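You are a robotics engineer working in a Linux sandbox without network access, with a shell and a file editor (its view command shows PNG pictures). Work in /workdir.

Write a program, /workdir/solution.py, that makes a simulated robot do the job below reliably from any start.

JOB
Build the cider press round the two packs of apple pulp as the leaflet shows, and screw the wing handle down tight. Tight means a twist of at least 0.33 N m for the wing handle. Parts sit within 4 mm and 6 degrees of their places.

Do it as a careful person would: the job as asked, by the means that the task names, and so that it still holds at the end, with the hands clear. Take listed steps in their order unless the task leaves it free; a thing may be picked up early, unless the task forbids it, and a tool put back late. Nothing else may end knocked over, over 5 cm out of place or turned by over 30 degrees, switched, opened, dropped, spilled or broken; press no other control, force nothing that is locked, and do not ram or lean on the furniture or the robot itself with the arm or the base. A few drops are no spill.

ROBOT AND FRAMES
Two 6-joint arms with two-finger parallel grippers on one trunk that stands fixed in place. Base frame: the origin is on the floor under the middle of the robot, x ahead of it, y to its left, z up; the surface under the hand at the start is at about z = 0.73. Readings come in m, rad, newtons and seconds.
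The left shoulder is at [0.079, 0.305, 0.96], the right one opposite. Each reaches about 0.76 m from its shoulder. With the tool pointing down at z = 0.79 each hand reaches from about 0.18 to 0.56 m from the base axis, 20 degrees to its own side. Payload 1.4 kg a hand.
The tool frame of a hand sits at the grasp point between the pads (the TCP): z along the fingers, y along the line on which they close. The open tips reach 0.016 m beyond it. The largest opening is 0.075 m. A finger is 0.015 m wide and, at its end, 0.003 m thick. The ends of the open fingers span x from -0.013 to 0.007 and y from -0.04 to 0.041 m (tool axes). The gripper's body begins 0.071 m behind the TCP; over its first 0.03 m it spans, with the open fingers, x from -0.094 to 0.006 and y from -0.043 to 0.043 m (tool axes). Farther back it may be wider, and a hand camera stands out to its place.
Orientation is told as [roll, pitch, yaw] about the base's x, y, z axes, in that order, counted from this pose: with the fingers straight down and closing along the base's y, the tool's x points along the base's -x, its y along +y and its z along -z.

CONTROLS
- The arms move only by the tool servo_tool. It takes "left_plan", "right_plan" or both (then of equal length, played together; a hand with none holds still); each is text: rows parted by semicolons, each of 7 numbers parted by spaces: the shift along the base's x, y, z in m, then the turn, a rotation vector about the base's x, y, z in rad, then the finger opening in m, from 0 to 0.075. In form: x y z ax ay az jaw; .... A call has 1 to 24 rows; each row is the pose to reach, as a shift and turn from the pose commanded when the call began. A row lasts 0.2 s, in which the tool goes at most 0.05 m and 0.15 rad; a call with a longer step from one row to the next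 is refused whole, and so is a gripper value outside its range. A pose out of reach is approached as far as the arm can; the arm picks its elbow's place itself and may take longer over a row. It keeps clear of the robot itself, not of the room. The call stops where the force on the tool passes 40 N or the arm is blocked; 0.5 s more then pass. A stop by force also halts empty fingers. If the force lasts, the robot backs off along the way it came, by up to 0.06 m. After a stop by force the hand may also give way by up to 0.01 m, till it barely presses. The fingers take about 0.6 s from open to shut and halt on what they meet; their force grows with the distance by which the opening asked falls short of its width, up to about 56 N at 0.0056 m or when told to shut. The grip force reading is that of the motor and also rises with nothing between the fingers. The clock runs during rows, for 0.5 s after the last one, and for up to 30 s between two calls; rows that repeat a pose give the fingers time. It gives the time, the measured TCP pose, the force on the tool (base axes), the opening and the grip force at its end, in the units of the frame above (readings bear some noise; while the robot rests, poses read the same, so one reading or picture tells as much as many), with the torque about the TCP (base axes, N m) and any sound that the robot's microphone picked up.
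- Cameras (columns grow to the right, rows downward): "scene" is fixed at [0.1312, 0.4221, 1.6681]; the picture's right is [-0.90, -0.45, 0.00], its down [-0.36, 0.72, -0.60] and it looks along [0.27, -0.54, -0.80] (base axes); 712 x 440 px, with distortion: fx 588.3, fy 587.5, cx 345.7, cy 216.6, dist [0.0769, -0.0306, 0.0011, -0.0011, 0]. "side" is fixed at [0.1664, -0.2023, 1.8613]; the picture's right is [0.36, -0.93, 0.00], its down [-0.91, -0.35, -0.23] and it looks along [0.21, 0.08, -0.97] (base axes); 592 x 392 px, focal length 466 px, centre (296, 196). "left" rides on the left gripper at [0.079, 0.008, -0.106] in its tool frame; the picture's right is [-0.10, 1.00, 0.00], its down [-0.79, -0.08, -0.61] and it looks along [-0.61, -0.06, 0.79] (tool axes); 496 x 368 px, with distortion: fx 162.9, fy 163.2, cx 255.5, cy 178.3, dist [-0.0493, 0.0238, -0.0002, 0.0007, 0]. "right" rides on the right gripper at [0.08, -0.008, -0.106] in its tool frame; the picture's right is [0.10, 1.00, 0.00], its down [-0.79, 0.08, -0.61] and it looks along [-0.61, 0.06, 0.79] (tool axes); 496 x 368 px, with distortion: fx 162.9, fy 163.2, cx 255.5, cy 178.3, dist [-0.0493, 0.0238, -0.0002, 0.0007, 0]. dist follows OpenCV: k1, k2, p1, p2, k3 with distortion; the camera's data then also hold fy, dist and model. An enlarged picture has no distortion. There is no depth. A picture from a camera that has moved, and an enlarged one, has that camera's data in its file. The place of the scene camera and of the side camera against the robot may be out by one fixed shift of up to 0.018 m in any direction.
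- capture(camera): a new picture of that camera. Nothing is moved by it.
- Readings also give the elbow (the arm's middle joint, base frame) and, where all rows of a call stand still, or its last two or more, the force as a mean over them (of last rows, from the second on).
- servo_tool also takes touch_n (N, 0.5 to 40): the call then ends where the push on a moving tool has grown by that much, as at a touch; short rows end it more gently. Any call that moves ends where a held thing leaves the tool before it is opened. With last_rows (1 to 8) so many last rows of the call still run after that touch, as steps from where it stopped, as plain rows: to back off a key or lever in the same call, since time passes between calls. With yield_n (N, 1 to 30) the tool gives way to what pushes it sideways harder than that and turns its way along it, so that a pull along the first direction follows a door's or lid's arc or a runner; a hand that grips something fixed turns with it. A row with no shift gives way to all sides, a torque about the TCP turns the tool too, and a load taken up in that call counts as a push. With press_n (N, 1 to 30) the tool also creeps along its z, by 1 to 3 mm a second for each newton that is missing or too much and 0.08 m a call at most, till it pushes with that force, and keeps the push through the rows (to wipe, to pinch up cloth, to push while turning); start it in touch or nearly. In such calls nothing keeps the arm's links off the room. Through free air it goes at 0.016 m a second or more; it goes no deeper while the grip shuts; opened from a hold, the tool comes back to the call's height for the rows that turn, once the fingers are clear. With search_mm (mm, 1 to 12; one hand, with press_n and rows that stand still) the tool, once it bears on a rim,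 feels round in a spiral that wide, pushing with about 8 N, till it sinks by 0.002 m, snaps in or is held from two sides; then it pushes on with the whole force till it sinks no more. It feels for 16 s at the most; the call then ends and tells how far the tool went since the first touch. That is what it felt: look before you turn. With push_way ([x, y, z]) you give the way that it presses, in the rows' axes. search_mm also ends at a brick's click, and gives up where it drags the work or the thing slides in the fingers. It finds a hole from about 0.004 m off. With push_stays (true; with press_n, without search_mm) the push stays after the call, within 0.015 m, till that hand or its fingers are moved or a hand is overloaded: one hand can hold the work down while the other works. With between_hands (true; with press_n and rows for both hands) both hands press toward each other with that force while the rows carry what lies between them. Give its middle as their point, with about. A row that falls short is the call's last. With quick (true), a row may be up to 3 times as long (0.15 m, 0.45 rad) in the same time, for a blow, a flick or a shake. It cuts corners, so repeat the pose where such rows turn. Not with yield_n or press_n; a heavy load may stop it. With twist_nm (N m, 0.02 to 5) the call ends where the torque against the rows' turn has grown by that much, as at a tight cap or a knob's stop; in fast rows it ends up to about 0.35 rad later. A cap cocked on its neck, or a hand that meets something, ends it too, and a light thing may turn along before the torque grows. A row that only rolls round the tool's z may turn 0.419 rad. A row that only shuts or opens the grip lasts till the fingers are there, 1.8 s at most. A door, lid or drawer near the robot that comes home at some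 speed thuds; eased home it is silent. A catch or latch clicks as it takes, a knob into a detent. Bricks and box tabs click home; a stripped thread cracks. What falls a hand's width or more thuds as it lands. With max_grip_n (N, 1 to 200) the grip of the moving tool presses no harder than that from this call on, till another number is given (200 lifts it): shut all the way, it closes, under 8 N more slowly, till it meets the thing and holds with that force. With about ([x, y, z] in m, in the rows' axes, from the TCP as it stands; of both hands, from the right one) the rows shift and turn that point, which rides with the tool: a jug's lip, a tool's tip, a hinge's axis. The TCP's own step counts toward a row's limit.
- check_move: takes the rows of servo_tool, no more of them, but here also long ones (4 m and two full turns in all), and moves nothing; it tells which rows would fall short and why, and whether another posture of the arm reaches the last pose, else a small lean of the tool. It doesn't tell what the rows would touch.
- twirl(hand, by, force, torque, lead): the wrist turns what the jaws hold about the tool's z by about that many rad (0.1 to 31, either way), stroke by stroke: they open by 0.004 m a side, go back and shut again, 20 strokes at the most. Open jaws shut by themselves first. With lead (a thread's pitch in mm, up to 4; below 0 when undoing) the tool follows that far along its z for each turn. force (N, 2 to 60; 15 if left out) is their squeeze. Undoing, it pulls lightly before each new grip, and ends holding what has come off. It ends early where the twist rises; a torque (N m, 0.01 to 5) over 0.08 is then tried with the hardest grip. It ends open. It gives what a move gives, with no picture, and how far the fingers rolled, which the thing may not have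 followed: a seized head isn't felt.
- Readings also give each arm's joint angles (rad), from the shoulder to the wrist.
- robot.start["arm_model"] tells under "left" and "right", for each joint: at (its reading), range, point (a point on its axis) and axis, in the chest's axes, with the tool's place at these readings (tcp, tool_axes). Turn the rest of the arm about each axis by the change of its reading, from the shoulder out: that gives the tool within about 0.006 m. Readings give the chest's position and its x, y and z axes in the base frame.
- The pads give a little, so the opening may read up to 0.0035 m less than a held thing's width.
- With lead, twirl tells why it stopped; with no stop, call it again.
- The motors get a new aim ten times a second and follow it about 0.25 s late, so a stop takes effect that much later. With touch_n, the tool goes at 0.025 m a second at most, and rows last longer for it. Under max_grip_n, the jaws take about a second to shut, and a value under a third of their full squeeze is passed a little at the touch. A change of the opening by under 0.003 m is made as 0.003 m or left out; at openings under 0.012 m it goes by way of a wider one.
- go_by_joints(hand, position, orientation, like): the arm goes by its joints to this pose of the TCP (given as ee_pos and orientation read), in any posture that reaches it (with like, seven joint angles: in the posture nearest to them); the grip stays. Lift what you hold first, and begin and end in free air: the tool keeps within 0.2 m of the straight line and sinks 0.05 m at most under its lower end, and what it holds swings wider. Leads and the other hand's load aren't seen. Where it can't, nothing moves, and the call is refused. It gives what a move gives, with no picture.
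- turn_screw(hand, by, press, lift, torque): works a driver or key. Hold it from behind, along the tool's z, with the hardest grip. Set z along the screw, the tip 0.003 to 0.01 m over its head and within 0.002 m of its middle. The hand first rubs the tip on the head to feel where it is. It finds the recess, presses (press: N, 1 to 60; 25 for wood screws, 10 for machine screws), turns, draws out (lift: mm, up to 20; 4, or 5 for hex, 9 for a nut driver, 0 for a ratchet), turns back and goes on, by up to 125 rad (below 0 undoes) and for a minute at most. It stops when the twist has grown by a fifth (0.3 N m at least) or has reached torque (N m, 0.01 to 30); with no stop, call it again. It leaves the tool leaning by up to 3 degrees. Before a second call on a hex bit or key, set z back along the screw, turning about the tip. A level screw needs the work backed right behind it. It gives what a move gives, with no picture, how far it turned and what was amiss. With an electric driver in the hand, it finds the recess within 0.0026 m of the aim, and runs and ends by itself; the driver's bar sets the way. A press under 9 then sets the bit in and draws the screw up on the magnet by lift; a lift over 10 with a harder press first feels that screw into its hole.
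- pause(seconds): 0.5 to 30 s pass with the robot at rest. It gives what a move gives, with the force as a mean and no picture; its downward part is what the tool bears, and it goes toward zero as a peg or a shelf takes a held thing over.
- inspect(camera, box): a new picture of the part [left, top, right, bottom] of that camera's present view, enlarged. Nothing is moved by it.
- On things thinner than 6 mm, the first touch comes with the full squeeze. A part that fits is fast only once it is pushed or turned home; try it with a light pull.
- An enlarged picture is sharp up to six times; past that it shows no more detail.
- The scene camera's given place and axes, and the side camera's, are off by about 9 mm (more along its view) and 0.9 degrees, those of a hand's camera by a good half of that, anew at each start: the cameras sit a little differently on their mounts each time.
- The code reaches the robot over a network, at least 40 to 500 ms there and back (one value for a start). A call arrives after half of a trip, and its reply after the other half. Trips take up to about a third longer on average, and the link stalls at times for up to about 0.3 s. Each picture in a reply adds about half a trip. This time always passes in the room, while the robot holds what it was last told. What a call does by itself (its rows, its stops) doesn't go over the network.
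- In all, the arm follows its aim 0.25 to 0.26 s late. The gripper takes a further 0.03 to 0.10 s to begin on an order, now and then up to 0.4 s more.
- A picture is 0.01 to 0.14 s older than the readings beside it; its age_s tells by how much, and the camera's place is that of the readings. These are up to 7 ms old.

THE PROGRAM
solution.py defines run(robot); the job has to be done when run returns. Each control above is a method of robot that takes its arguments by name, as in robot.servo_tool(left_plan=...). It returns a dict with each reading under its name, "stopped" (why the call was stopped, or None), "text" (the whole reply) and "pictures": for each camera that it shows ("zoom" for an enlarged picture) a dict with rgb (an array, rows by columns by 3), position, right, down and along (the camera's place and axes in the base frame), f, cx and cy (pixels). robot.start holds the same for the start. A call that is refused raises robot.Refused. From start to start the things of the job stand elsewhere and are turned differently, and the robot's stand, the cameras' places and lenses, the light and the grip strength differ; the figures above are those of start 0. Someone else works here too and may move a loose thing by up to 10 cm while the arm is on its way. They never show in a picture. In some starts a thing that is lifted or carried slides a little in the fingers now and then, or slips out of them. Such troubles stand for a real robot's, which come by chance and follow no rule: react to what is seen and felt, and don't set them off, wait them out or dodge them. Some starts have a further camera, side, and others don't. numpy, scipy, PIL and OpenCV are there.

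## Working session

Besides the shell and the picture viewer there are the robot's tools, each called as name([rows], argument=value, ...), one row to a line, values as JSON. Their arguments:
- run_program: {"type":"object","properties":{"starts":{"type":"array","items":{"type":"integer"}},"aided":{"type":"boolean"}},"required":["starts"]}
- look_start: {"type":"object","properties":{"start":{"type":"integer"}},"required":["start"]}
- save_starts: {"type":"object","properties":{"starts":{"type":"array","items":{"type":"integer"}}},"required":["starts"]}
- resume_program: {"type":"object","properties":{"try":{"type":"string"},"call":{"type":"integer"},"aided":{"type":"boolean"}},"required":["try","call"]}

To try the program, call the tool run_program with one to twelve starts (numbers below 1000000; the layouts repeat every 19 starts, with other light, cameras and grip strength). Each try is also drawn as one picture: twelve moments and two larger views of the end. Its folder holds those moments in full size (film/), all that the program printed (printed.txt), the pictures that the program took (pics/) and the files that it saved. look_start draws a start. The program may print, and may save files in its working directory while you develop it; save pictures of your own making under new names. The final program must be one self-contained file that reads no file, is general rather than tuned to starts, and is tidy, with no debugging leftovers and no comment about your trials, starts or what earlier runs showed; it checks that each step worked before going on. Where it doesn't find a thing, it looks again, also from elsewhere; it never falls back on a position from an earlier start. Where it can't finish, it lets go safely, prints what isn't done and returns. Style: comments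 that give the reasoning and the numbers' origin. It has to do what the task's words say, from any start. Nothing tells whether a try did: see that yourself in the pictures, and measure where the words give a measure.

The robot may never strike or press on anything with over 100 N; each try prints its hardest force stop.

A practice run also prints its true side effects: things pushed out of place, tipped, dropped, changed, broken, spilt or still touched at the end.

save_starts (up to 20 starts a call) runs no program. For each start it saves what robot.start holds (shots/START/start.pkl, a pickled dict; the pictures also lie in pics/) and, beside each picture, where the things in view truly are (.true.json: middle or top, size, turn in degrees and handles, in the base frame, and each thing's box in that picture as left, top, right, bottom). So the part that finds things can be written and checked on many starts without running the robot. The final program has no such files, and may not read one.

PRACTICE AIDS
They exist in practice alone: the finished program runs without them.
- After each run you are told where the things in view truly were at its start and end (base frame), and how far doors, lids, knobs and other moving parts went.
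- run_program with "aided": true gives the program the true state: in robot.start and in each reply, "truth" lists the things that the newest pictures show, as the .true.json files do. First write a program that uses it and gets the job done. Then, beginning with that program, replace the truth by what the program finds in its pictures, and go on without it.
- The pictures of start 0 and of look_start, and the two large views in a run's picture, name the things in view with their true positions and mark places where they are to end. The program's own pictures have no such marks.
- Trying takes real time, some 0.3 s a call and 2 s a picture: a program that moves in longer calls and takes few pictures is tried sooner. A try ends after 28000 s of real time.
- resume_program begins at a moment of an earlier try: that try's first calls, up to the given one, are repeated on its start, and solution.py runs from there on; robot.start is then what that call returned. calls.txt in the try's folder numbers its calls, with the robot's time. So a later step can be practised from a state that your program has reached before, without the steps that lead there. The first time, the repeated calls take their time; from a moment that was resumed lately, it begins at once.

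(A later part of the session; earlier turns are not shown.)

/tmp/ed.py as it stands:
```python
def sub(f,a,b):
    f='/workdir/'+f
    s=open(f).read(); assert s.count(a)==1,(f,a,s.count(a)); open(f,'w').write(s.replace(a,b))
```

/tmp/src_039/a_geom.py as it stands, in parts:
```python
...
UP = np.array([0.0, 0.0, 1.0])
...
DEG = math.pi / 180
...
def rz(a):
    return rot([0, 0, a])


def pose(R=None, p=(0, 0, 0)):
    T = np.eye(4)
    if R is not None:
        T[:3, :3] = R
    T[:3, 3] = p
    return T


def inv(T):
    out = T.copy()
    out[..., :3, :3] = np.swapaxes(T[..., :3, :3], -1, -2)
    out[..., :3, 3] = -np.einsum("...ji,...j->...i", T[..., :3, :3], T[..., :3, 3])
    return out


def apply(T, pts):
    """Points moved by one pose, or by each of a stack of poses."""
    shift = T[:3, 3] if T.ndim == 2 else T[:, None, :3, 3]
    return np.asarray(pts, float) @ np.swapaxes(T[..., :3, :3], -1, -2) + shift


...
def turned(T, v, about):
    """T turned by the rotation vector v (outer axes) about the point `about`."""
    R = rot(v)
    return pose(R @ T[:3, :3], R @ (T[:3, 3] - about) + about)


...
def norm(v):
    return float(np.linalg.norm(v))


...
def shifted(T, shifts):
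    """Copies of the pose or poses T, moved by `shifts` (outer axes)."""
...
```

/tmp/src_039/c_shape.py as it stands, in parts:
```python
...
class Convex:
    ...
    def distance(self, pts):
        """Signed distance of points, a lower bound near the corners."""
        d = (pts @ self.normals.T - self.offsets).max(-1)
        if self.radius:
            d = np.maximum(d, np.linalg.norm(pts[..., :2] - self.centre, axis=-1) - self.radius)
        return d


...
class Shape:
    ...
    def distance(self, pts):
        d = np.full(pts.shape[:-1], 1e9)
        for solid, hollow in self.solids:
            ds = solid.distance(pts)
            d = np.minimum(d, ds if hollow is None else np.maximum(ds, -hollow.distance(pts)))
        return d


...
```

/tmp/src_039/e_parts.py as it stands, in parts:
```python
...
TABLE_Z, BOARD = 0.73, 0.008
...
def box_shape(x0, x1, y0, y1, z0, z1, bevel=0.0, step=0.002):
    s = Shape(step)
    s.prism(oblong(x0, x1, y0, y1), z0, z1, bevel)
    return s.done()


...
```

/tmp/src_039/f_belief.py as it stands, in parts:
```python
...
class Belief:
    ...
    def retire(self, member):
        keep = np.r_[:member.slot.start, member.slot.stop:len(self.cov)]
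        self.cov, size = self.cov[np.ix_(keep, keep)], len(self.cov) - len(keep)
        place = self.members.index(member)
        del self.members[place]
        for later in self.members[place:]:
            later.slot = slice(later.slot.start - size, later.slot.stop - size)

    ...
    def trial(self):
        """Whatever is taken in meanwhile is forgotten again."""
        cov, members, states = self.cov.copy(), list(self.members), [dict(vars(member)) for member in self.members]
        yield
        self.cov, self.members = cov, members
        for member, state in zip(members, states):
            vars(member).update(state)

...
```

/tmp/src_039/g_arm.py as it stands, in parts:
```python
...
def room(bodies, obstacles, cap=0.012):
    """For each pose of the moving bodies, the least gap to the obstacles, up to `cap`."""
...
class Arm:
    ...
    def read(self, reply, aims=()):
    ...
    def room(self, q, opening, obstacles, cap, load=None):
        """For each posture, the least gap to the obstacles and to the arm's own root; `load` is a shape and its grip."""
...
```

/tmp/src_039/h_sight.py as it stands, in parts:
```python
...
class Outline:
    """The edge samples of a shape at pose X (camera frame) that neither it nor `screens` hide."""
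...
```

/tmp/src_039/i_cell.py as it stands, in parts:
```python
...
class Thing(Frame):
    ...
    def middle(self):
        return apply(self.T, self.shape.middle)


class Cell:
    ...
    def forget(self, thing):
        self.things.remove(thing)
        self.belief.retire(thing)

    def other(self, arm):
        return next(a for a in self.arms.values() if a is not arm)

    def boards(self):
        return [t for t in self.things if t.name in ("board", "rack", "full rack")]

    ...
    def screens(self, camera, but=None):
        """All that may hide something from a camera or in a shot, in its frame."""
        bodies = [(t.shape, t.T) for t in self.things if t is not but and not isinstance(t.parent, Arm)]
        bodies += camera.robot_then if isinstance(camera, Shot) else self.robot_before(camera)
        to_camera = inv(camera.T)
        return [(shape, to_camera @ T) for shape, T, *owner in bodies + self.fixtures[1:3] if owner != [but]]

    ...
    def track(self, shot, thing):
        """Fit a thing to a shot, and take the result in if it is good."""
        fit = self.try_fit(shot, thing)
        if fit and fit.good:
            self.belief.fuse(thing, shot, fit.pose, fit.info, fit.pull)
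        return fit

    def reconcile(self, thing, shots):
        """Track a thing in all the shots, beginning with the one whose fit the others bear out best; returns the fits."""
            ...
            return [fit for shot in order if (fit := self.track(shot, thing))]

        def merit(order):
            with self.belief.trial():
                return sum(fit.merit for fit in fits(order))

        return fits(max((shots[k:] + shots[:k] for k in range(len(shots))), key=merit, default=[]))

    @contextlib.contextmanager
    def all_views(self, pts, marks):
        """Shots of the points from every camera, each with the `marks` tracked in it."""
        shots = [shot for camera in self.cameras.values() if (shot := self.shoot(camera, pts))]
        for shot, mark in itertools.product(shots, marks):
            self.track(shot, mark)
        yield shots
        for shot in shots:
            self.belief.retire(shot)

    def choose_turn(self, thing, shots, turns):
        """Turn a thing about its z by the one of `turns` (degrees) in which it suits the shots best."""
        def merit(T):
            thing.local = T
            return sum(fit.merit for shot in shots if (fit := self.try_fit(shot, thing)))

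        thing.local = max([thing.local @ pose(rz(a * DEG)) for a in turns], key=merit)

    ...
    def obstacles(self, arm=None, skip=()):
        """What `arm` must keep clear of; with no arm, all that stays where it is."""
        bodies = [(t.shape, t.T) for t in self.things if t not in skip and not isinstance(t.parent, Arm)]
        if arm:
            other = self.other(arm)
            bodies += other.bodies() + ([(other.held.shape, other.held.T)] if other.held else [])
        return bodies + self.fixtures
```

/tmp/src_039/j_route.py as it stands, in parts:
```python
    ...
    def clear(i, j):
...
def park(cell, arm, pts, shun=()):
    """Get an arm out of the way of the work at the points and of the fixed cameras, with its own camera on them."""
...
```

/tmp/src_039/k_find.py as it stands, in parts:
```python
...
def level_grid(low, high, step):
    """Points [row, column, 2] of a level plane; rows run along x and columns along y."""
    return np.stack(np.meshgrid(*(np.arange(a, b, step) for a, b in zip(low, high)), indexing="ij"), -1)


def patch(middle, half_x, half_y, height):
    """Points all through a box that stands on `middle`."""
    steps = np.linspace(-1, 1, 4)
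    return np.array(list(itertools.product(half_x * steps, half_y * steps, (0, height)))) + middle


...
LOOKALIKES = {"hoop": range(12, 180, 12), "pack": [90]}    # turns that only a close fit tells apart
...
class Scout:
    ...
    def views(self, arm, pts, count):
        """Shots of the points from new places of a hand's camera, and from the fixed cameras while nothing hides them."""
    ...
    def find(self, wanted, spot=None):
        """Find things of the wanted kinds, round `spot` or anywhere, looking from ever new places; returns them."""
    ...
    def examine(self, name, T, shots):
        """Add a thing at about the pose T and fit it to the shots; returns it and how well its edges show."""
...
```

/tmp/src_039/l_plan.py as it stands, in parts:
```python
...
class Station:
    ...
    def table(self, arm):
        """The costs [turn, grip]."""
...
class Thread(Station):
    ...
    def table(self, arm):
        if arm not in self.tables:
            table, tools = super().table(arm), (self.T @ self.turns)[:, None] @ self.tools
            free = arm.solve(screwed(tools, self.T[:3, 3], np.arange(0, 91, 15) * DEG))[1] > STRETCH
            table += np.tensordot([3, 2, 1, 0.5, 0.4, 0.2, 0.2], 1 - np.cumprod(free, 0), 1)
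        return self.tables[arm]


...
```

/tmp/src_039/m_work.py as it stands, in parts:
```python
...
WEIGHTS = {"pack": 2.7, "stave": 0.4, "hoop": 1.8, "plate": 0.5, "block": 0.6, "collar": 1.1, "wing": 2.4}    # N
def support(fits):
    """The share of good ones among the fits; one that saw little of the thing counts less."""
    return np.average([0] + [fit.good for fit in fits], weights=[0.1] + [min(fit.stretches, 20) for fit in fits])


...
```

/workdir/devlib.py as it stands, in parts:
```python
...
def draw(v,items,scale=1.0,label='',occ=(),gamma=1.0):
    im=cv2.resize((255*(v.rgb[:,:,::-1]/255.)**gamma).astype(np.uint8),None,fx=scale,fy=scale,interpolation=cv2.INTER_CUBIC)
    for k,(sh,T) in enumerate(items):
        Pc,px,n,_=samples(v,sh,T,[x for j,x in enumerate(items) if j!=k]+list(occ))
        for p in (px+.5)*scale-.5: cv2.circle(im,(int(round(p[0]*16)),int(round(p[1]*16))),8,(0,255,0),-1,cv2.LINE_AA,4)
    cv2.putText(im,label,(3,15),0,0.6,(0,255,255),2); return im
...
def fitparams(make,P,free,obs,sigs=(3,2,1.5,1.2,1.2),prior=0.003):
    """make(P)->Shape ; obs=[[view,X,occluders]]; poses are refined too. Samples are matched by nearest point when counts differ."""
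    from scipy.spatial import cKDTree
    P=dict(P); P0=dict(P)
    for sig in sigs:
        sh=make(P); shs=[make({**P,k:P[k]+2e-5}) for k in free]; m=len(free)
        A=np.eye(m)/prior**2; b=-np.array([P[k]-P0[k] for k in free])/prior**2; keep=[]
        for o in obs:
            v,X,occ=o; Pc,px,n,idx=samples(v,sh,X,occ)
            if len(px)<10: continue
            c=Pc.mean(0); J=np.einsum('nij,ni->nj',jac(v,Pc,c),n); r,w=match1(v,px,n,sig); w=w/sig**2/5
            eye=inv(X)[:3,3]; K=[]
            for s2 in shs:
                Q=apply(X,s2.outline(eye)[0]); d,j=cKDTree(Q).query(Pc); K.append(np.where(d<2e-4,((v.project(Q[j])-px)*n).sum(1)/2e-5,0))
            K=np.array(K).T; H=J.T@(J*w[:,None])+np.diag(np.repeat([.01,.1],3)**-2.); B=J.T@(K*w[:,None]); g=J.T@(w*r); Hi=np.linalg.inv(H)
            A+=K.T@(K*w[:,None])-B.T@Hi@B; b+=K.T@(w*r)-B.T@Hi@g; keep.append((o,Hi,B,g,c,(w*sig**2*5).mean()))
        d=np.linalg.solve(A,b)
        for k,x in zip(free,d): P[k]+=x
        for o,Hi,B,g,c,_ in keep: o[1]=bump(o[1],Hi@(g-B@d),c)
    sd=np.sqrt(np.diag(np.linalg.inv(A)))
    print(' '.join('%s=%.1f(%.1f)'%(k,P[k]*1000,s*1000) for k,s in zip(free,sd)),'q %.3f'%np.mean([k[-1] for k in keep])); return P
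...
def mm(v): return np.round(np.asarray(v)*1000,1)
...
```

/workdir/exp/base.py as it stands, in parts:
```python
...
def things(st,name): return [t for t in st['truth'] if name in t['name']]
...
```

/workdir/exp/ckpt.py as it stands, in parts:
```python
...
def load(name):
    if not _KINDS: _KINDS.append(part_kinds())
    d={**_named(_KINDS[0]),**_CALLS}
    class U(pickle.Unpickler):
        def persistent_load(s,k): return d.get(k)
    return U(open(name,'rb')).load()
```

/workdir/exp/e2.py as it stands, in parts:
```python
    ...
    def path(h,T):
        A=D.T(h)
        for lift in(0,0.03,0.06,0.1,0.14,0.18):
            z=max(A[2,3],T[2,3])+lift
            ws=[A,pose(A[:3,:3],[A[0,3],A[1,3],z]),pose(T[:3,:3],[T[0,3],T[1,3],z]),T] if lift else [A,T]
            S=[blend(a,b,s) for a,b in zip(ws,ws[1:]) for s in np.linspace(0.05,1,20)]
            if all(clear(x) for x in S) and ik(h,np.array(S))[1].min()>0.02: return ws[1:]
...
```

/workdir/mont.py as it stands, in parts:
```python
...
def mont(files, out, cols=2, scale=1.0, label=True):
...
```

```bash
cd /workdir; cat src/a_geom.py | sed -n 1,120p; cat /tmp/ed.py; cat exp/w3.py; sed -n 60,152p src/j_route.py
```

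```text
import contextlib
import copy
import heapq
import itertools
import math

import cv2
import numpy as np
from scipy.linalg import block_diag
from scipy.spatial.transform import Rotation

UP = np.array([0.0, 0.0, 1.0])
TOOL_DOWN = np.diag([-1.0, 1.0, -1.0])    # tool axes at roll = pitch = yaw = 0
DEG = math.pi / 180


def rot(v):
    """Rotation matrix of a rotation vector."""
    return cv2.Rodrigues(np.asarray(v, float).reshape(3, 1))[0]


def rotvec(R):
    return Rotation.from_matrix(R).as_rotvec()


def rx(a):
    return rot([a, 0, 0])


def ry(a):
    return rot([0, a, 0])


def rz(a):
    return rot([0, 0, a])


def pose(R=None, p=(0, 0, 0)):
    T = np.eye(4)
    if R is not None:
        T[:3, :3] = R
    T[:3, 3] = p
    return T


def inv(T):
    out = T.copy()
    out[..., :3, :3] = np.swapaxes(T[..., :3, :3], -1, -2)
    out[..., :3, 3] = -np.einsum("...ji,...j->...i", T[..., :3, :3], T[..., :3, 3])
    return out


def apply(T, pts):
    """Points moved by one pose, or by each of a stack of poses."""
    shift = T[:3, 3] if T.ndim == 2 else T[:, None, :3, 3]
    return np.asarray(pts, float) @ np.swapaxes(T[..., :3, :3], -1, -2) + shift


def nudged(T, twist):
    """T shifted and turned by a small twist along and about its own axes."""
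    return T @ pose(rot(twist[3:]), twist[:3])


def twist_of(T):
    return np.r_[T[:3, 3], rotvec(T[:3, :3])]


def adjoint(T):
    """Carries a twist from the frame T into the outer frame."""
    A = np.zeros((6, 6))
    A[:3, :3] = A[3:, 3:] = T[:3, :3]
    A[:3, 3:] = np.cross(T[:3, 3], T[:3, :3].T).T
    return A


def turned(T, v, about):
    """T turned by the rotation vector v (outer axes) about the point `about`."""
    R = rot(v)
    return pose(R @ T[:3, :3], R @ (T[:3, 3] - about) + about)


def blend(A, B, s):
    v = rotvec(B[:3, :3] @ A[:3, :3].T)
    return pose(rot(v * s) @ A[:3, :3], A[:3, 3] + s * (B[:3, 3] - A[:3, 3]))


def gap(A, B):
    """Shift and turn (outer axes) that lead from pose A to pose B."""
    return B[:3, 3] - A[:3, 3], rotvec(B[:3, :3] @ A[:3, :3].T)


def unit(v):
    v = np.asarray(v, float)
    return v / (np.linalg.norm(v) + 1e-12)


def norm(v):
    return float(np.linalg.norm(v))


def wrap(a, period=2 * math.pi):
    return (a + period / 2) % period - period / 2


def yaw_of(T):
    return math.atan2(T[1, 0] - T[0, 1], T[0, 0] + T[1, 1])


def tilt_of(T):
    return math.acos(min(1.0, max(-1.0, T[2, 2])))


def shifted(T, shifts):
    """Copies of the pose or poses T, moved by `shifts` (outer axes)."""
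    shifts = np.asarray(shifts, float)
    out = np.broadcast_to(T, np.broadcast_shapes(T.shape[:-2], shifts.shape[:-1]) + (4, 4)).copy()
    out[..., :3, 3] += shifts
    return out


def sub(f,a,b):
    f='/workdir/'+f
    s=open(f).read(); assert s.count(a)==1,(f,a,s.count(a)); open(f,'w').write(s.replace(a,b))
# drop test: the fingers are opened on the way, to practise the recovery
_DROP={}
_run=Arm.run
def run_(arm,aims):
    if not (arm.held and _DROP): return _run(arm,aims)
    if _DROP['skip']>0: _DROP['skip']-=1; return _run(arm,aims)
    r=min(_DROP['row'],len(aims)-2); _DROP.clear()
    rows=[np.r_[np.concatenate(gap(arm.aim,T)),arm.jaw if k<r else min(0.075,arm.opening+0.008)] for k,T in enumerate(aims[:r+2])]
    reply=arm.robot.servo_tool(**{arm.hand+'_plan':'; '.join(' '.join('%.5f'%v for v in row) for row in rows)})
    arm.read(reply); arm.aim=aims[r+1]
    if reply['stopped']: arm.anchor()
    arm.jaw=0.0; _run(arm,[arm.aim]*2)
    log('TROUBLE DROPPED',arm.held.name,'row',r,'from',np.round(arm.held.middle,3),'up',np.round(arm.held.T[2,:3],2),'gap',mm(arm.opening))
    save('ck%d.pkl'%REC.n,(WW,STEPS,arm,arm.held),WW.cell)
    return 'dropped'
Arm.run=run_
def snap(w):
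    c=w.cell
    for n in ('scene','side'):
        if n in c.cameras: c.belief.retire(c.shoot(c.cameras[n]))
def main(robot,s):
    global WW,STEPS
    rng=np.random.default_rng(s)
    w,steps,*held=begin(robot); WW,STEPS=w,steps; out=[]
    if held:
        arm,thing=held
        try:
            w.recover(arm,thing); thing=w.whereabouts(thing)
            others=[t for t in w.cell.things if t.name==thing.name and t is not thing and not t.fitted]
            for t in others: t.fitted=True
            w.fill(steps[0][0]); print('recovered',REC.n)
        except Trouble as e: log('TROUBLE UNRECOVERED',e); print('UNRECOVERED',e,REC.n)
        return
    while steps:
        if steps[0][0].name=='stave' and len(steps[0])==8: steps[0]=stave_order(w.cell,steps[0])
        seat=steps[0][0]; n=REC.n
        test=rng.random()<CHANCE.get(seat.name,0.8)
        if test:
            lift=rng.random()<0.4
            _DROP.update(skip=0 if lift else 1,row=int(rng.integers(5,9) if lift else rng.integers(3,12)))
        try:
            w.fill(seat); out+=[seat.name+' ok']*test
        except Trouble as e:
            log('TROUBLE UNRECOVERED',seat.name,e); out+=[seat.name+' LOST']; _DROP.clear()
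            for arm in w.cell.arms.values(): arm.release()
            if seat.name!='stave': break
            for t in [t for t in w.cell.things if t.name=='stave' and not t.fitted and fallen(t)]: t.fitted=True
        steps[0].pop(0)
        if not steps[0]: steps.pop(0)
    print(out)
CHANCE={'stave':0.6,'pack':0.0}
            else:
                return [nodes[i] + s * (nodes[j] - nodes[i]) for i, j in zip(path, path[1:])
                        for s in np.linspace(0, 1, 2 + int(length(i, j) / 0.02))[1:]]
    return None


def travel(cell, arm, T):
    """Take the tool to the pose T, round whatever is in the way."""
    q, reserve = arm.solve(T)
    for margin in (0.014, 0.008, 0.004) if reserve > 0 else ():
        if path := route(cell, arm, q, margin):
            return arm.follow(path, margin / 0.014)
    raise Trouble(f"no free way for the {arm.hand} arm")


def good_postures(arm, merit):
    """Joint angles with the hand well over the table, best first by merit(q, frames); drawn at random and refined."""
    rng = np.random.default_rng(3)
    low, high = np.array([-1.3, -1.0, -1.0, -2.0, -1.15, -1.8]), np.array([1.3, 1.4, 1.2, -0.2, 1.15, 1.8])
    q, kept, merits = rng.uniform(low, high, (20000, 6)), np.zeros((0, 6)), np.zeros(0)
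    for scatter in (0.2, 0.1, 0):
        frames = arm.stand @ links(arm.hand, q)
        back, reserve = arm.solve(frames[:, 6])
        up = (frames[:, 6, 2, 3] > TABLE_Z + 0.13) & (frames[:, 6, 0, 3] > 0.1)
        up &= (reserve > 0.12) & (np.abs(back - q).max(1) < 1e-6)
        kept, merits = np.vstack([kept, q[up]]), np.r_[merits, merit(q[up], frames[up])]
        best = np.argsort(-merits)[:1500]
        kept, merits = kept[best], merits[best]
        q = np.clip(np.repeat(kept[:150], 20, 0) + scatter * rng.normal(size=(3000, 6)), low, high)
    return kept


def take_posture(cell, arm, postures, shun=()):
    """Go to the first of the postures that has room, also from the bodies in `shun`, and a way to it."""
    margins = itertools.chain((0.014, 0.014, 0.008), itertools.repeat(0.004, 12))
    for batch in np.array_split(postures, 30):
        roomy = arm.room(batch, 0.075, cell.obstacles(arm) + list(shun), 0.035) >= 0.035
        for q, margin in zip(batch[roomy][:2], margins):
            if path := route(cell, arm, q, margin):
                return arm.follow(path, margin / 0.014)
    raise Trouble(f"no free place for the {arm.hand} arm")


def sight(camera, frames, pts):
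    """For each posture, how finely a hand's camera sees level ground at the points (0: not at all), and its places."""
    eyes = frames[:, 6] @ camera.local
    rays = pts - eyes[:, None, :3, 3]
    in_tool, ranges = rays @ frames[:, 6, :3, :3], np.linalg.norm(rays, axis=2)
    # As the camera sees them, the fingers begin 30 degrees off the tool's z.
    free = camera.lens.inside(camera.lens.project(rays @ eyes[:, :3, :3]), 8) & (-in_tool[..., 0] < 0.55 * in_tool[..., 2])
    steep = np.maximum(-rays[..., 2] / ranges, 0)
    near = max(0.18, 0.6 * norm(np.ptp(pts, axis=0)))
    return free * np.sqrt(steep * near / np.maximum(ranges, near)), eyes[:, :3, 3]


def shadow(cell, frames, pts):
    """For each posture, the share of the fixed cameras' rays to the points that the arm cuts."""
    joints = frames[..., :3, 3][:, [1, 2, 3, 5, 6]]
    knots = np.concatenate([joints, (joints[:, 1:] + joints[:, :-1]) / 2], 1)
    cut = []
    for eye in [camera.T[:3, 3] for camera in cell.cameras.values() if camera.parent is None]:
        rays = (pts - eye) / np.linalg.norm(pts - eye, axis=1, keepdims=True)
        aside = ((knots - eye) ** 2).sum(2)[..., None] - ((knots - eye) @ rays.T) ** 2
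        cut.append((aside.min(1) < 0.08 ** 2).mean(1))
    return np.mean(cut, 0)


def vantage(cell, arm, pts, before):
    """Take a hand's camera to where it sees the points well, in another way than in the postures `before`."""
    def merit(q, frames):
        seen, eyes = sight(cell.cameras[arm.hand], frames, pts)
        merits = seen.mean(1) * (seen > 0).mean(1)
        for old in [arm.q] + before[-6:]:
            eye = (arm.tool_at(old) @ cell.cameras[arm.hand].local)[:3, 3]
            merits *= 1 - np.exp(-((eyes - eye) ** 2).sum(1) / 0.16 ** 2 - ((q - old) ** 2).sum(1) / 3.0 ** 2)
        return merits

    take_posture(cell, arm, good_postures(arm, merit))
    before.append(arm.q)


def park(cell, arm, pts, shun=()):
    """Get an arm out of the way of the work at the points and of the fixed cameras, with its own camera on them."""
    middle = pts.mean(0)

    def merit(q, frames):
        hand = frames[:, 5:, :3, 3]
        away = np.linalg.norm((hand - middle)[..., :2], axis=2).min(1)
        aside = (SIDE[arm.hand] * (hand[..., 1] - middle[1])).min(1)
        near = np.maximum(0.3 - away, 0) + np.maximum(0.25 - aside, 0)
        return sight(cell.cameras[arm.hand], frames, pts)[0].mean(1) - 2 * shadow(cell, frames, pts) - 10 * near

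    take_posture(cell, arm, good_postures(arm, merit), shun)
```

```bash
cd /workdir; cat > src/k_hunt.py <<'EOF'


# ------------------------------------------------- finding a part gone astray
def crests(colour):
    """The thin lines along which the colour changes most, as cosine and sine of twice their normal's angle; faint ones count less."""
    gx, gy = (cv2.Sobel(colour, cv2.CV_32F, *d, scale=1 / 8) for d in ((1, 0), (0, 1)))
    xx, xy, yy = (cv2.GaussianBlur((a * b).sum(2), (0, 0), 0.5) for a, b in ((gx, gx), (gx, gy), (gy, gy)))
    power, angle = np.hypot(xx - yy, 2 * xy), np.arctan2(2 * xy, xx - yy)
    px, across = np.float32(level_grid((0, 0), power.shape, 1)[..., ::-1]), np.dstack([np.cos(angle / 2), np.sin(angle / 2)])
    before, after = (cv2.remap(power, px + s * across, None, cv2.INTER_LINEAR, borderMode=cv2.BORDER_REPLICATE) for s in (-1, 1))
    strength = (power > before) * (power >= after) * power / (power + 0.035 ** 2 + 0.5 * cv2.GaussianBlur(power, (0, 0), 3))
    return np.dstack([np.cos(angle), np.sin(angle)]) * strength[..., None]


def overhang(shape, T, obstacles):
    """How far (up to 30 mm) a part's middle lies outside the points at which it touches something."""
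    own, touching = apply(T, shape.points), []
    for other, place in obstacles:
        theirs = apply(place, other.points)
        touching += [own[other.distance(apply(inv(place), own)) < 0.004], theirs[shape.distance(apply(inv(T), theirs)) < 0.004]]
    compass = np.array([rz(a * DEG)[0] for a in range(0, 360, 20)]).T
    return -((np.vstack(touching) - apply(T, shape.middle)) @ compass).max(0, initial=-0.03).min()


class Hunt:
    """Searches enlarged shots for a part in any attitude, in a block of space round a spot on the table.

    It goes by the edges that the known things leave unexplained: first for short straight
    sticks on which the shots agree, then for the part with one of its edges on such a stick.
    """

    STEP, REACH = 0.003, 0.19
    # Each round: the edges' blur (pixels), how many samples of them are scored, how many poses are kept, and their scatter (m).
    ROUNDS = ((3, 32, 3500, 0.003), (3, 48, 2000, 0.003), (2, 64, 1200, 0.002), (2, 64, 700, 0.0015),
              (1.2, 96, 400, 0.001), (1.2, 96, 300, 0.001), (1.2, 96, 250, 0))

    def __init__(self, cell, shots, spot):
        self.cell, self.shots, self.rng = cell, shots, np.random.default_rng(len(shots))
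        self.images = [self.unexplained(shot) for shot in shots]
        self.low = spot - [self.REACH, self.REACH, 0.01]
        steps = [np.arange(0, size, self.STEP) for size in (2 * self.REACH, 2 * self.REACH, 0.26)]
        self.grid = self.low + np.stack(np.meshgrid(*steps, indexing="ij"), -1)
        # How far each point of the grid is from anything known, up to 50 mm.
        self.room = np.full(self.grid.shape[:3], 0.05)
        for shape, T in cell.obstacles():
            local = apply(inv(T), self.grid)
            close = ((local > shape.low - 0.05) & (local < shape.high + 0.05)).all(3)
            self.room[close] = np.minimum(self.room[close], shape.distance(local[close]))

    def unexplained(self, shot):
        """For each blur, an image of a shot's crests less those of the known things, and of how deep these things lie."""
        cell, view = self.cell, shot.view
        pixels = level_grid((0, 0), (view.height, view.width), 1)[..., ::-1]
        rays = view.rays(pixels[1::3, 1::3])
        lengths = np.linalg.norm(rays, axis=1)
        depth = np.min([shape.depth(inv(T)[:3, 3], rays / lengths[:, None] @ T[:3, :3]) for shape, T in cell.screens(shot)], 0)
        depth = np.float32(depth / lengths).reshape(pixels[1::3, 1::3].shape[:2])
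        depth = cv2.resize(depth, (view.width, view.height), interpolation=cv2.INTER_NEAREST)
        known = []
        for thing in cell.things:
            X = inv(shot.T) @ thing.T
            known.append(np.hstack(Outline(view, thing.shape, X, cell.screens(shot, thing), 2000).place(X)[:2]))
        px, normals = np.hsplit(np.vstack(known), 2)
        away, k = cKDTree(px).query(pixels, distance_upper_bound=6)
        field, close = crests(view.colour), np.isfinite(away)
        px, (nx, ny) = px[k[close]], normals[k[close]].T
        alike = (field[close] * np.c_[nx * nx - ny * ny, 2 * nx * ny]).sum(1) / (np.linalg.norm(field[close], axis=1) + 1e-6)
        aside = ((pixels[close] - px) * np.c_[nx, ny]).sum(1)
        field[close] *= (1 - np.exp(-(aside / 2.5) ** 4) * np.clip(alike, 0, 1) ** 2)[:, None]
        # Taking off the surroundings' mean leaves little of wood grain, which runs one way all over.
        sharp = {b: cv2.GaussianBlur(field, (0, 0), b) - 0.7 * cv2.GaussianBlur(field, (0, 0), 3 + 2 * b) for b, *_ in self.ROUNDS}
        return {blur: np.dstack([2.5 * blur * image, depth]) for blur, image in sharp.items()}

    def score(self, edges, poses, blur, slack, loose=False):
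        """How well edge samples show at each pose, less a fine for reaching into things or, unless `loose`, floating."""
        edges, total, count = np.float32(edges), 0, 0
        for shot, images in zip(self.shots, self.images):
            X = np.float32(inv(shot.T) @ poses)
            eyes, (fx, fy), (cx, cy) = inv(X)[:, :3, 3], np.float32(shot.view.focal), np.float32(shot.view.centre - 0.5)
            facing = np.maximum(*(eyes @ n.T - (edges[:, :3] * n).sum(1) for n in (edges[:, 6:9], edges[:, 9:12]))) > 0
            pts, tangents = ((X[:, :3, :3].reshape(-1, 3) @ edges[:, k:k + 3].T).reshape(len(X), 3, -1) for k in (0, 3))
            (x, y, z), (dx, dy, dz) = np.moveaxis(pts + X[:, :3, 3:], 1, 0), np.moveaxis(tangents, 1, 0)
            found = cv2.remap(images[blur], x / z * fx + cx, y / z * fy + cy, cv2.INTER_NEAREST)
            seen, tx, ty = facing & (z < found[..., 2] + 0.003), dx - x / z * dz, dy - y / z * dz
            total += (seen * (found[..., 0] * (ty * ty - tx * tx) - 2 * found[..., 1] * tx * ty) / (tx * tx + ty * ty + 0.1)).sum(1)
            count += seen.sum(1)
        at = np.clip(np.round((apply(poses, edges[:, :3]) - self.low) / self.STEP).astype(int), 0, np.array(self.room.shape) - 1)
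        gaps = self.room[at[..., 0], at[..., 1], at[..., 2]].min(1)
        fine = 30 * np.maximum(-slack - gaps, 0) + 10 * np.maximum(gaps - slack - 0.001, 0) * (not loose)
        return total / (count + 0.25 * len(edges) * len(self.shots)) - fine

    def climb(self, edges, poses, slack, loose=False):
        """Keep the best of the poses and scatter more round them, round after round; returns poses and scores, the best first."""
        size = np.sqrt((edges[:, :3] ** 2).mean(0)) + 0.002
        for blur, samples, keep, scatter in self.ROUNDS:
            few = edges[np.unique(np.linspace(0, len(edges) - 1, samples).astype(int))]
            batches = np.array_split(poses, len(poses) // 2000 + 1)
            scores = np.concatenate([self.score(few, batch, blur, slack + scatter, loose) for batch in batches])
            best = np.argsort(-scores)[:20 * keep]
            # Of the poses that fill the same space, only the best is kept.
            R = poses[best, :3, :3]
            space = np.c_[poses[best, :3, 3], (R * size @ R.transpose(0, 2, 1)).reshape(-1, 9), R @ edges[:, :3].mean(0)]
            best = best[np.sort(np.unique(np.round(space / 0.012), axis=0, return_index=True)[1])[:keep]]
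            poses, scores = poses[best], scores[best]
            if scatter:
                draws = scatter * self.rng.normal(size=(15 * len(poses), 6)) * (self.rng.random((15 * len(poses), 6)) < 0.6)
                moves = shifted(np.eye(4), draws[:, :3] * np.sqrt(size / size.mean()))
                moves[:, :3, :3] = Rotation.from_rotvec(draws[:, 3:] / np.sqrt(size @ size - size ** 2 + 0.01 ** 2)).as_matrix()
                poses = np.vstack([poses, np.repeat(poses, 15, 0) @ moves])
        return poses, scores

    def frames(self, x):
        """Rotations with the given x axes, at random about these."""
        y = np.cross(x, self.rng.normal(size=x.shape))
        R = np.stack([x, y, np.cross(x, y)], -1)
        return R / np.linalg.norm(R, axis=1, keepdims=True)

    def search(self, shape, count):
        """The `count` most promising poses of a shape that differ from each other."""
        rng, free = self.rng, self.grid[(self.room > 0.003) & (self.room < 0.05)]
        stick = np.array([[x, 0, 0, 1, 0, 0, 0, 1, 0, 0, -1, 0] for x in np.linspace(-1, 1, 8) * min(0.018, 0.3 * shape.radius)])
        sticks = shifted(np.eye(4), rng.choice(free, 600000))
        sticks[:, :3, :3] = self.frames(rng.normal(size=(len(sticks), 3)) * [1, 1, 0.6])
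        sticks, scores = self.climb(stick, sticks, -0.004, loose=True)
        edges = shape.edges[shape.edges[:, 14] == 0, :12] - np.r_[shape.middle, np.zeros(9)]
        poses = rng.choice(sticks, 200000, p=scores ** 2 / (scores @ scores))
        on = rng.choice(edges, len(poses))
        poses[:, :3, :3] = self.frames(poses[:, :3, 0] * rng.choice([-1, 1], (len(poses), 1))) @ self.frames(on[:, 3:6]).transpose(0, 2, 1)
        poses[:, :3, 3] -= (poses[:, :3, :3] @ on[:, :3, None])[..., 0]
        found = []
        for T in self.climb(edges, poses, 0.002)[0] @ pose(None, -shape.middle):
            if len(found) < count and all(shape.distance(apply(inv(other) @ T, shape.points)).max() > 0.008 for other in found):
                found.append(T)
        return found

    def rate(self, scout, name, T, spot):
        """Fit a part near the pose T; returns its rating and its pose. The real thing rates 0.8 to 1.3, phantoms under 0.7."""
        with self.cell.belief.trial():
            thing, quality = scout.examine(name, T, self.shots)
            self.cell.things.remove(thing)
            shape, T, away = thing.shape, thing.T, norm((thing.middle - spot)[:2])
            shown = self.score(shape.edges[shape.edges[:, 14] == 0], T[None], 1.2, 0.004)[0]
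            # The centre of weight may lie 8 mm off the middle, and a part seldom ends over 0.15 m from where it was.
            return quality + 2 * shown - 7 * max(overhang(shape, T, self.cell.obstacles()) - 0.008, 0) - 0.08 * (away / 0.15) ** 2, T

    def best(self, scout, name, guesses, spot):
        """The rating and the pose of the best match for a part that was at `spot`; the poses `guesses` are the likeliest."""
        shape = self.cell.kinds[name].shape
        tries = [self.rate(scout, name, T, spot) for T in self.search(shape, 8)]
        T = max(tries, key=lambda one: one[0])[1]
        axis = T[:3, 2] if abs(T[2, 2]) > 0.5 else UP
        tries += [self.rate(scout, name, turned(T, a * DEG * axis, apply(T, shape.middle)), spot) for a in LOOKALIKES.get(name, ())]
        tries += [(rating + 0.05, T) for rating, T in (self.rate(scout, name, T, apply(T, shape.middle)) for T in guesses)]
        return max(tries, key=lambda one: one[0])


def find_again(scout, thing, guesses=()):
    """Search for a part that may not be where it was, and for those that it has upset; returns the part."""
    cell, spot = scout.cell, np.r_[thing.middle[:2], TABLE_Z]
    missing, found, shots, aim = [(thing.name, [thing.T, *guesses], spot)], [], [], spot
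    cell.forget(thing)
    for attempt, enough in enumerate((0.85, 0.8, 0.77, 0.73, 0.7)):
        arm, half = cell.arms["left" if aim[1] > 0 else "right"], 0.15 if aim is spot else 0.08
        if attempt == 2 and abs(aim[1]) < 0.2:
            arm = cell.other(arm)
        pts = patch(aim, half, half, 0.12)
        # The part may be anywhere within 10 cm and more, so the hands keep over that ground.
        with cell.keeping_over(patch(spot, 0.14, 0.14, 0.12)):
            park(cell, cell.other(arm), pts)
            fresh = scout.views(arm, pts, 3)
        for shot, mark in itertools.product(fresh, [cell.pan, *cell.boards()]):
            cell.track(shot, mark)
        shots += fresh
        for other in [t for t in cell.things if t.name in WEIGHTS and not t.fitted and not attempt]:
            if norm((other.middle - spot)[:2]) < 0.17 and (fits := cell.reconcile(other, fresh)) and support(fits) < 0.4:
                missing.append((other.name, [other.T], np.r_[other.middle[:2], TABLE_Z]))
                cell.forget(other)
        while missing:
            name, guesses, place = missing[0]
            rating, T = Hunt(cell, shots[-10:], place).best(scout, name, guesses, place)
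            if rating < enough:
                # Next a closer look at the best match, and a wide one, by turns.
                aim = spot if attempt % 2 else np.r_[apply(T, cell.kinds[name].shape.middle)[:2], TABLE_Z]
                break
            found.append(scout.examine(name, T, shots)[0])
            del missing[0]
        else:
            break
    for shot in shots:
        cell.belief.retire(shot)
    if missing:
        found += scout.find([name for name, *_ in missing])
    return next(t for t in found if t.name == thing.name)
EOF
python3 - <<'EOF'
exec(open('/tmp/ed.py').read())
sub('src/a_geom.py','from scipy.spatial.transform','from scipy.spatial import cKDTree\nfrom scipy.spatial.transform')
sub('src/i_cell.py','''    def other(self, arm):''','''    @contextlib.contextmanager
    def keeping_over(self, pts):
        """For the while, have the hands keep out of the box round the points."""
        self.fixtures.append((box_shape(*np.c_[pts.min(0), pts.max(0)].ravel(), step=0.1), np.eye(4)))
        try:
            yield
        finally:
            del self.fixtures[-1]

    def other(self, arm):''')
EOF
cat > /tmp/h3.py <<'EOF'
import sys,time; sys.path.insert(0,'/workdir')
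from devlib import *
_rate=Hunt.rate; ALL=[]
def rate(self,scout,name,T,spot):
    r=_rate(self,scout,name,T,spot); sh=self.cell.kinds[name].shape
    ALL.append((r[0],r[1],self.score(sh.edges[sh.edges[:, 14] == 0], r[1][None], 1.2, 0.004)[0],overhang(sh,r[1],self.cell.obstacles()))); return r
Hunt.rate=rate
for name in sys.argv[1:]:
    w,shots,wanted,spot,steps=load('drops/039_start%s.pkl'%name); c=w.cell; del c.fixtures[3:]
    t=time.time(); ALL.clear()
    for s in shots:
        for m in [c.pan]+c.boards(): c.track(s,m)
    sh=c.kinds[wanted[0]].shape; m=np.r_[apply(spot,sh.middle)[:2],TABLE_Z]; nb=[]
    for o in [t for t in c.things if t.name in WEIGHTS and not t.fitted and norm((t.middle-m)[:2])<0.17]:
        f=c.reconcile(o,shots); nb.append('%s %.2f/%d'%(o.name,support(f),len(f)))
    r,T=Hunt(c,shots,m).best(w.scout,wanted[0],[spot],m)
    print(name,wanted[0],len(shots),'%.0fs'%(time.time()-t),'nb',nb)
    seen=[]
    for r_,T_,s_,o_ in sorted(ALL,key=lambda o:-o[0]):
        if len(seen)<3 and all(norm(apply(T_,sh.middle)-p)>0.004 for p in seen): seen.append(apply(T_,sh.middle)); print('   %.2f s%.2f o%.0f'%(r_,s_,1000*o_),mm(seen[-1]),np.round(T_[2,:3],2),flush=True)
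    mont([draw(s.view,[(sh,inv(s.T)@T)],496/s.view.width) for s in shots[:4]],'/tmp/h_%s.png'%name,4,0.7)
EOF
ls drops; (python3 /tmp/h3.py 1_168_2 2_181_2 3_656_2 3_512_2 3_865_2 2_487_2 1_168_1 3_656_1 > /tmp/a.log 2>&1 & python3 /tmp/h3.py 5_623_2 3_1223_2 1_3014_1 5_281_1 5_452_1 5_147_1 3_210_1 2_181_1 > /tmp/b.log 2>&1; wait); cat /tmp/a.log /tmp/b.log
```

```text
039_start1_1103_1.pkl
039_start1_1103_2.pkl
039_start1_168_1.pkl
039_start1_168_2.pkl
039_start1_2617_1.pkl
039_start1_2617_2.pkl
039_start1_3014_1.pkl
039_start2_181_1.pkl
039_start2_181_2.pkl
039_start2_290_1.pkl
039_start2_351_1.pkl
039_start2_351_2.pkl
039_start2_487_1.pkl
039_start2_487_2.pkl
039_start2_666_1.pkl
039_start3_1223_1.pkl
039_start3_1223_2.pkl
039_start3_512_1.pkl
039_start3_512_2.pkl
039_start3_656_1.pkl
039_start3_656_2.pkl
039_start3_865_1.pkl
039_start3_865_2.pkl
039_start5_281_1.pkl
039_start5_312_1.pkl
039_start5_452_1.pkl
039_start5_623_1.pkl
039_start5_623_2.pkl
survey_1.pkl
survey_2.pkl
survey_3.pkl
survey_5.pkl
1_168_2 stave 8 28s nb ['stave 1.00/8', 'stave 1.00/6', 'stave 1.00/6', 'stave 1.00/6', 'stave 1.00/6', 'stave 1.00/8']
   0.73 s0.11 o-7 [424.2 292.8 759.1] [-0. -1.  0.]
   0.48 s0.08 o-18 [661.9  67.5 751.2] [ 0.78  0.63 -0.02]
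   0.35 s0.08 o-25 [680.7 111.2 780.3] [0.56 0.13 0.82]
2_181_2 stave 7 28s nb []
   0.99 s0.21 o-8 [426.2 -71.9 781.5] [ 1.    0.08 -0.03]
   0.72 s0.15 o-11 [428.2 -71.8 776.3] [ 0.94  0.33 -0.01]
   0.65 s0.13 o-12 [431.  -70.3 772.8] [ 0.89 -0.41 -0.2 ]
3_656_2 stave 8 23s nb ['stave 1.00/8', 'stave 1.00/8', 'stave 1.00/8']
   1.18 s0.24 o-10 [502.7 497.2 755.3] [ 0.01  1.   -0.09]
   0.61 s0.13 o-1 [514.7 498.7 755.6] [-0.5   0.86 -0.09]
   0.59 s0.12 o-17 [517.5 493.5 742.8] [ 0.99  0.07 -0.09]
3_512_2 stave 8 25s nb ['stave 1.00/8', 'stave 1.00/8', 'stave 1.00/8', 'stave 1.00/8', 'stave 1.00/5']
   0.92 s0.14 o-8 [395.5 313.3 759.4] [0.01 1.   0.01]
   0.39 s0.08 o-6 [320.  314.5 760.9] [-0.   -1.    0.04]
   0.28 s0.08 o6 [187.3 284.6 785.8] [-0.57  0.27 -0.78]
3_865_2 stave 8 14s nb ['stave 1.00/8', 'stave 1.00/8']
   1.03 s0.26 o-10 [503.7 496.8 754.9] [ 0.01  1.   -0.09]
   0.98 s0.20 o-7 [450.3 204.8 757.2] [0.   0.99 0.12]
   0.95 s0.15 o-8 [395.5 312.9 759.2] [0.01 1.   0.  ]
2_487_2 stave 7 11s nb ['stave 1.00/6', 'stave 1.00/6', 'stave 1.00/5']
   1.02 s0.24 o18 [518.5 126.2 786.8] [-0.72 -0.   -0.7 ]
   0.90 s0.18 o-10 [596.7 138.7 765.2] [-1.   -0.01  0.  ]
   0.76 s0.16 o12 [512.4 126.1 781.3] [ 0.71 -0.01  0.7 ]
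1_168_1 stave 4 9s nb ['stave 1.00/4', 'stave 1.00/3', 'stave 1.00/3', 'stave 1.00/3', 'stave 1.00/3', 'stave 1.00/4']
   0.47 s0.10 o-18 [660.6 113.2 753.2] [0.66 0.75 0.04]
   0.47 s0.10 o-20 [663.4  67.  748.6] [ 0.8   0.6  -0.01]
   0.38 s0.10 o-26 [679.   72.1 783.1] [ 0.57  0.07 -0.82]
3_656_1 stave 4 7s nb ['stave 1.00/4', 'stave 1.00/4', 'stave 1.00/4']
   1.18 s0.29 o-10 [503.5 497.  755.2] [ 0.    1.   -0.09]
   1.00 s0.22 o-8 [501.2 493.8 758.7] [-0.   1.   0.1]
   0.84 s0.12 o-10 [504.4 503.5 750.7] [ 0.01  1.   -0.09]
5_623_2 hoop 7 28s nb ['plate 1.00/7']
   1.22 s0.29 o-37 [ 551.6 -159.5  776.6] [ 0.13 -0.22  0.97]
   -0.88 s-0.45 o30 [ 542.4 -123.   975.4] [ 0.03 -0.03  1.  ]
3_1223_2 hoop 8 30s nb []
   1.01 s0.20 o-55 [588.7 -56.4 775.1] [-0.34 -0.11  0.93]
   0.64 s0.13 o-18 [586.2 -54.2 767.1] [ 0.27 -0.23 -0.94]
   -0.83 s-0.45 o30 [ 596.8  -41.4 1048.2] [-0.03 -0.47  0.88]
1_3014_1 hoop 4 15s nb ['block 1.00/4', 'plate 1.00/4', 'plate 1.00/4']
   1.26 s0.30 o-76 [ 518.7 -271.   758.7] [-0.01  0.01  1.  ]
   0.90 s0.20 o-18 [ 519.  -271.1  748.9] [-0.02 -0.02 -1.  ]
   -0.85 s-0.45 o30 [ 514.  -266.2  914.3] [-0.02 -0.01  1.  ]
5_281_1 stave 4 12s nb ['stave 1.00/4', 'stave 1.00/4', 'stave 1.00/4', 'stave 1.00/4', 'stave 1.00/4']
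   1.17 s0.29 o-25 [373.7 364.4 743.6] [-1.    0.01 -0.  ]
   0.72 s0.19 o14 [372.5 361.7 749.4] [0.99 0.11 0.1 ]
   0.52 s0.14 o30 [371.5 359.  758.7] [-0.91 -0.38  0.16]
5_452_1 stave 4 20s nb []
   1.17 s0.28 o-24 [511.3 140.8 739.3] [-1.   -0.06 -0.06]
   0.76 s0.18 o-23 [517.9 145.9 739.7] [ 1.   -0.06  0.06]
   0.71 s0.16 o-20 [497.4 129.1 737.9] [ 1.    0.06 -0.06]
Traceback (most recent call last):
  File "/tmp/h3.py", line 9, in <module>
    w,shots,wanted,spot,steps=load('drops/039_start%s.pkl'%name); c=w.cell; del c.fixtures[3:]
                              ~~~~^^^^^^^^^^^^^^^^^^^^^^^^^^^^^^
  File "<string>", line 30, in load
FileNotFoundError: [Errno 2] No such file or directory: 'drops/039_start5_147_1.pkl'
```

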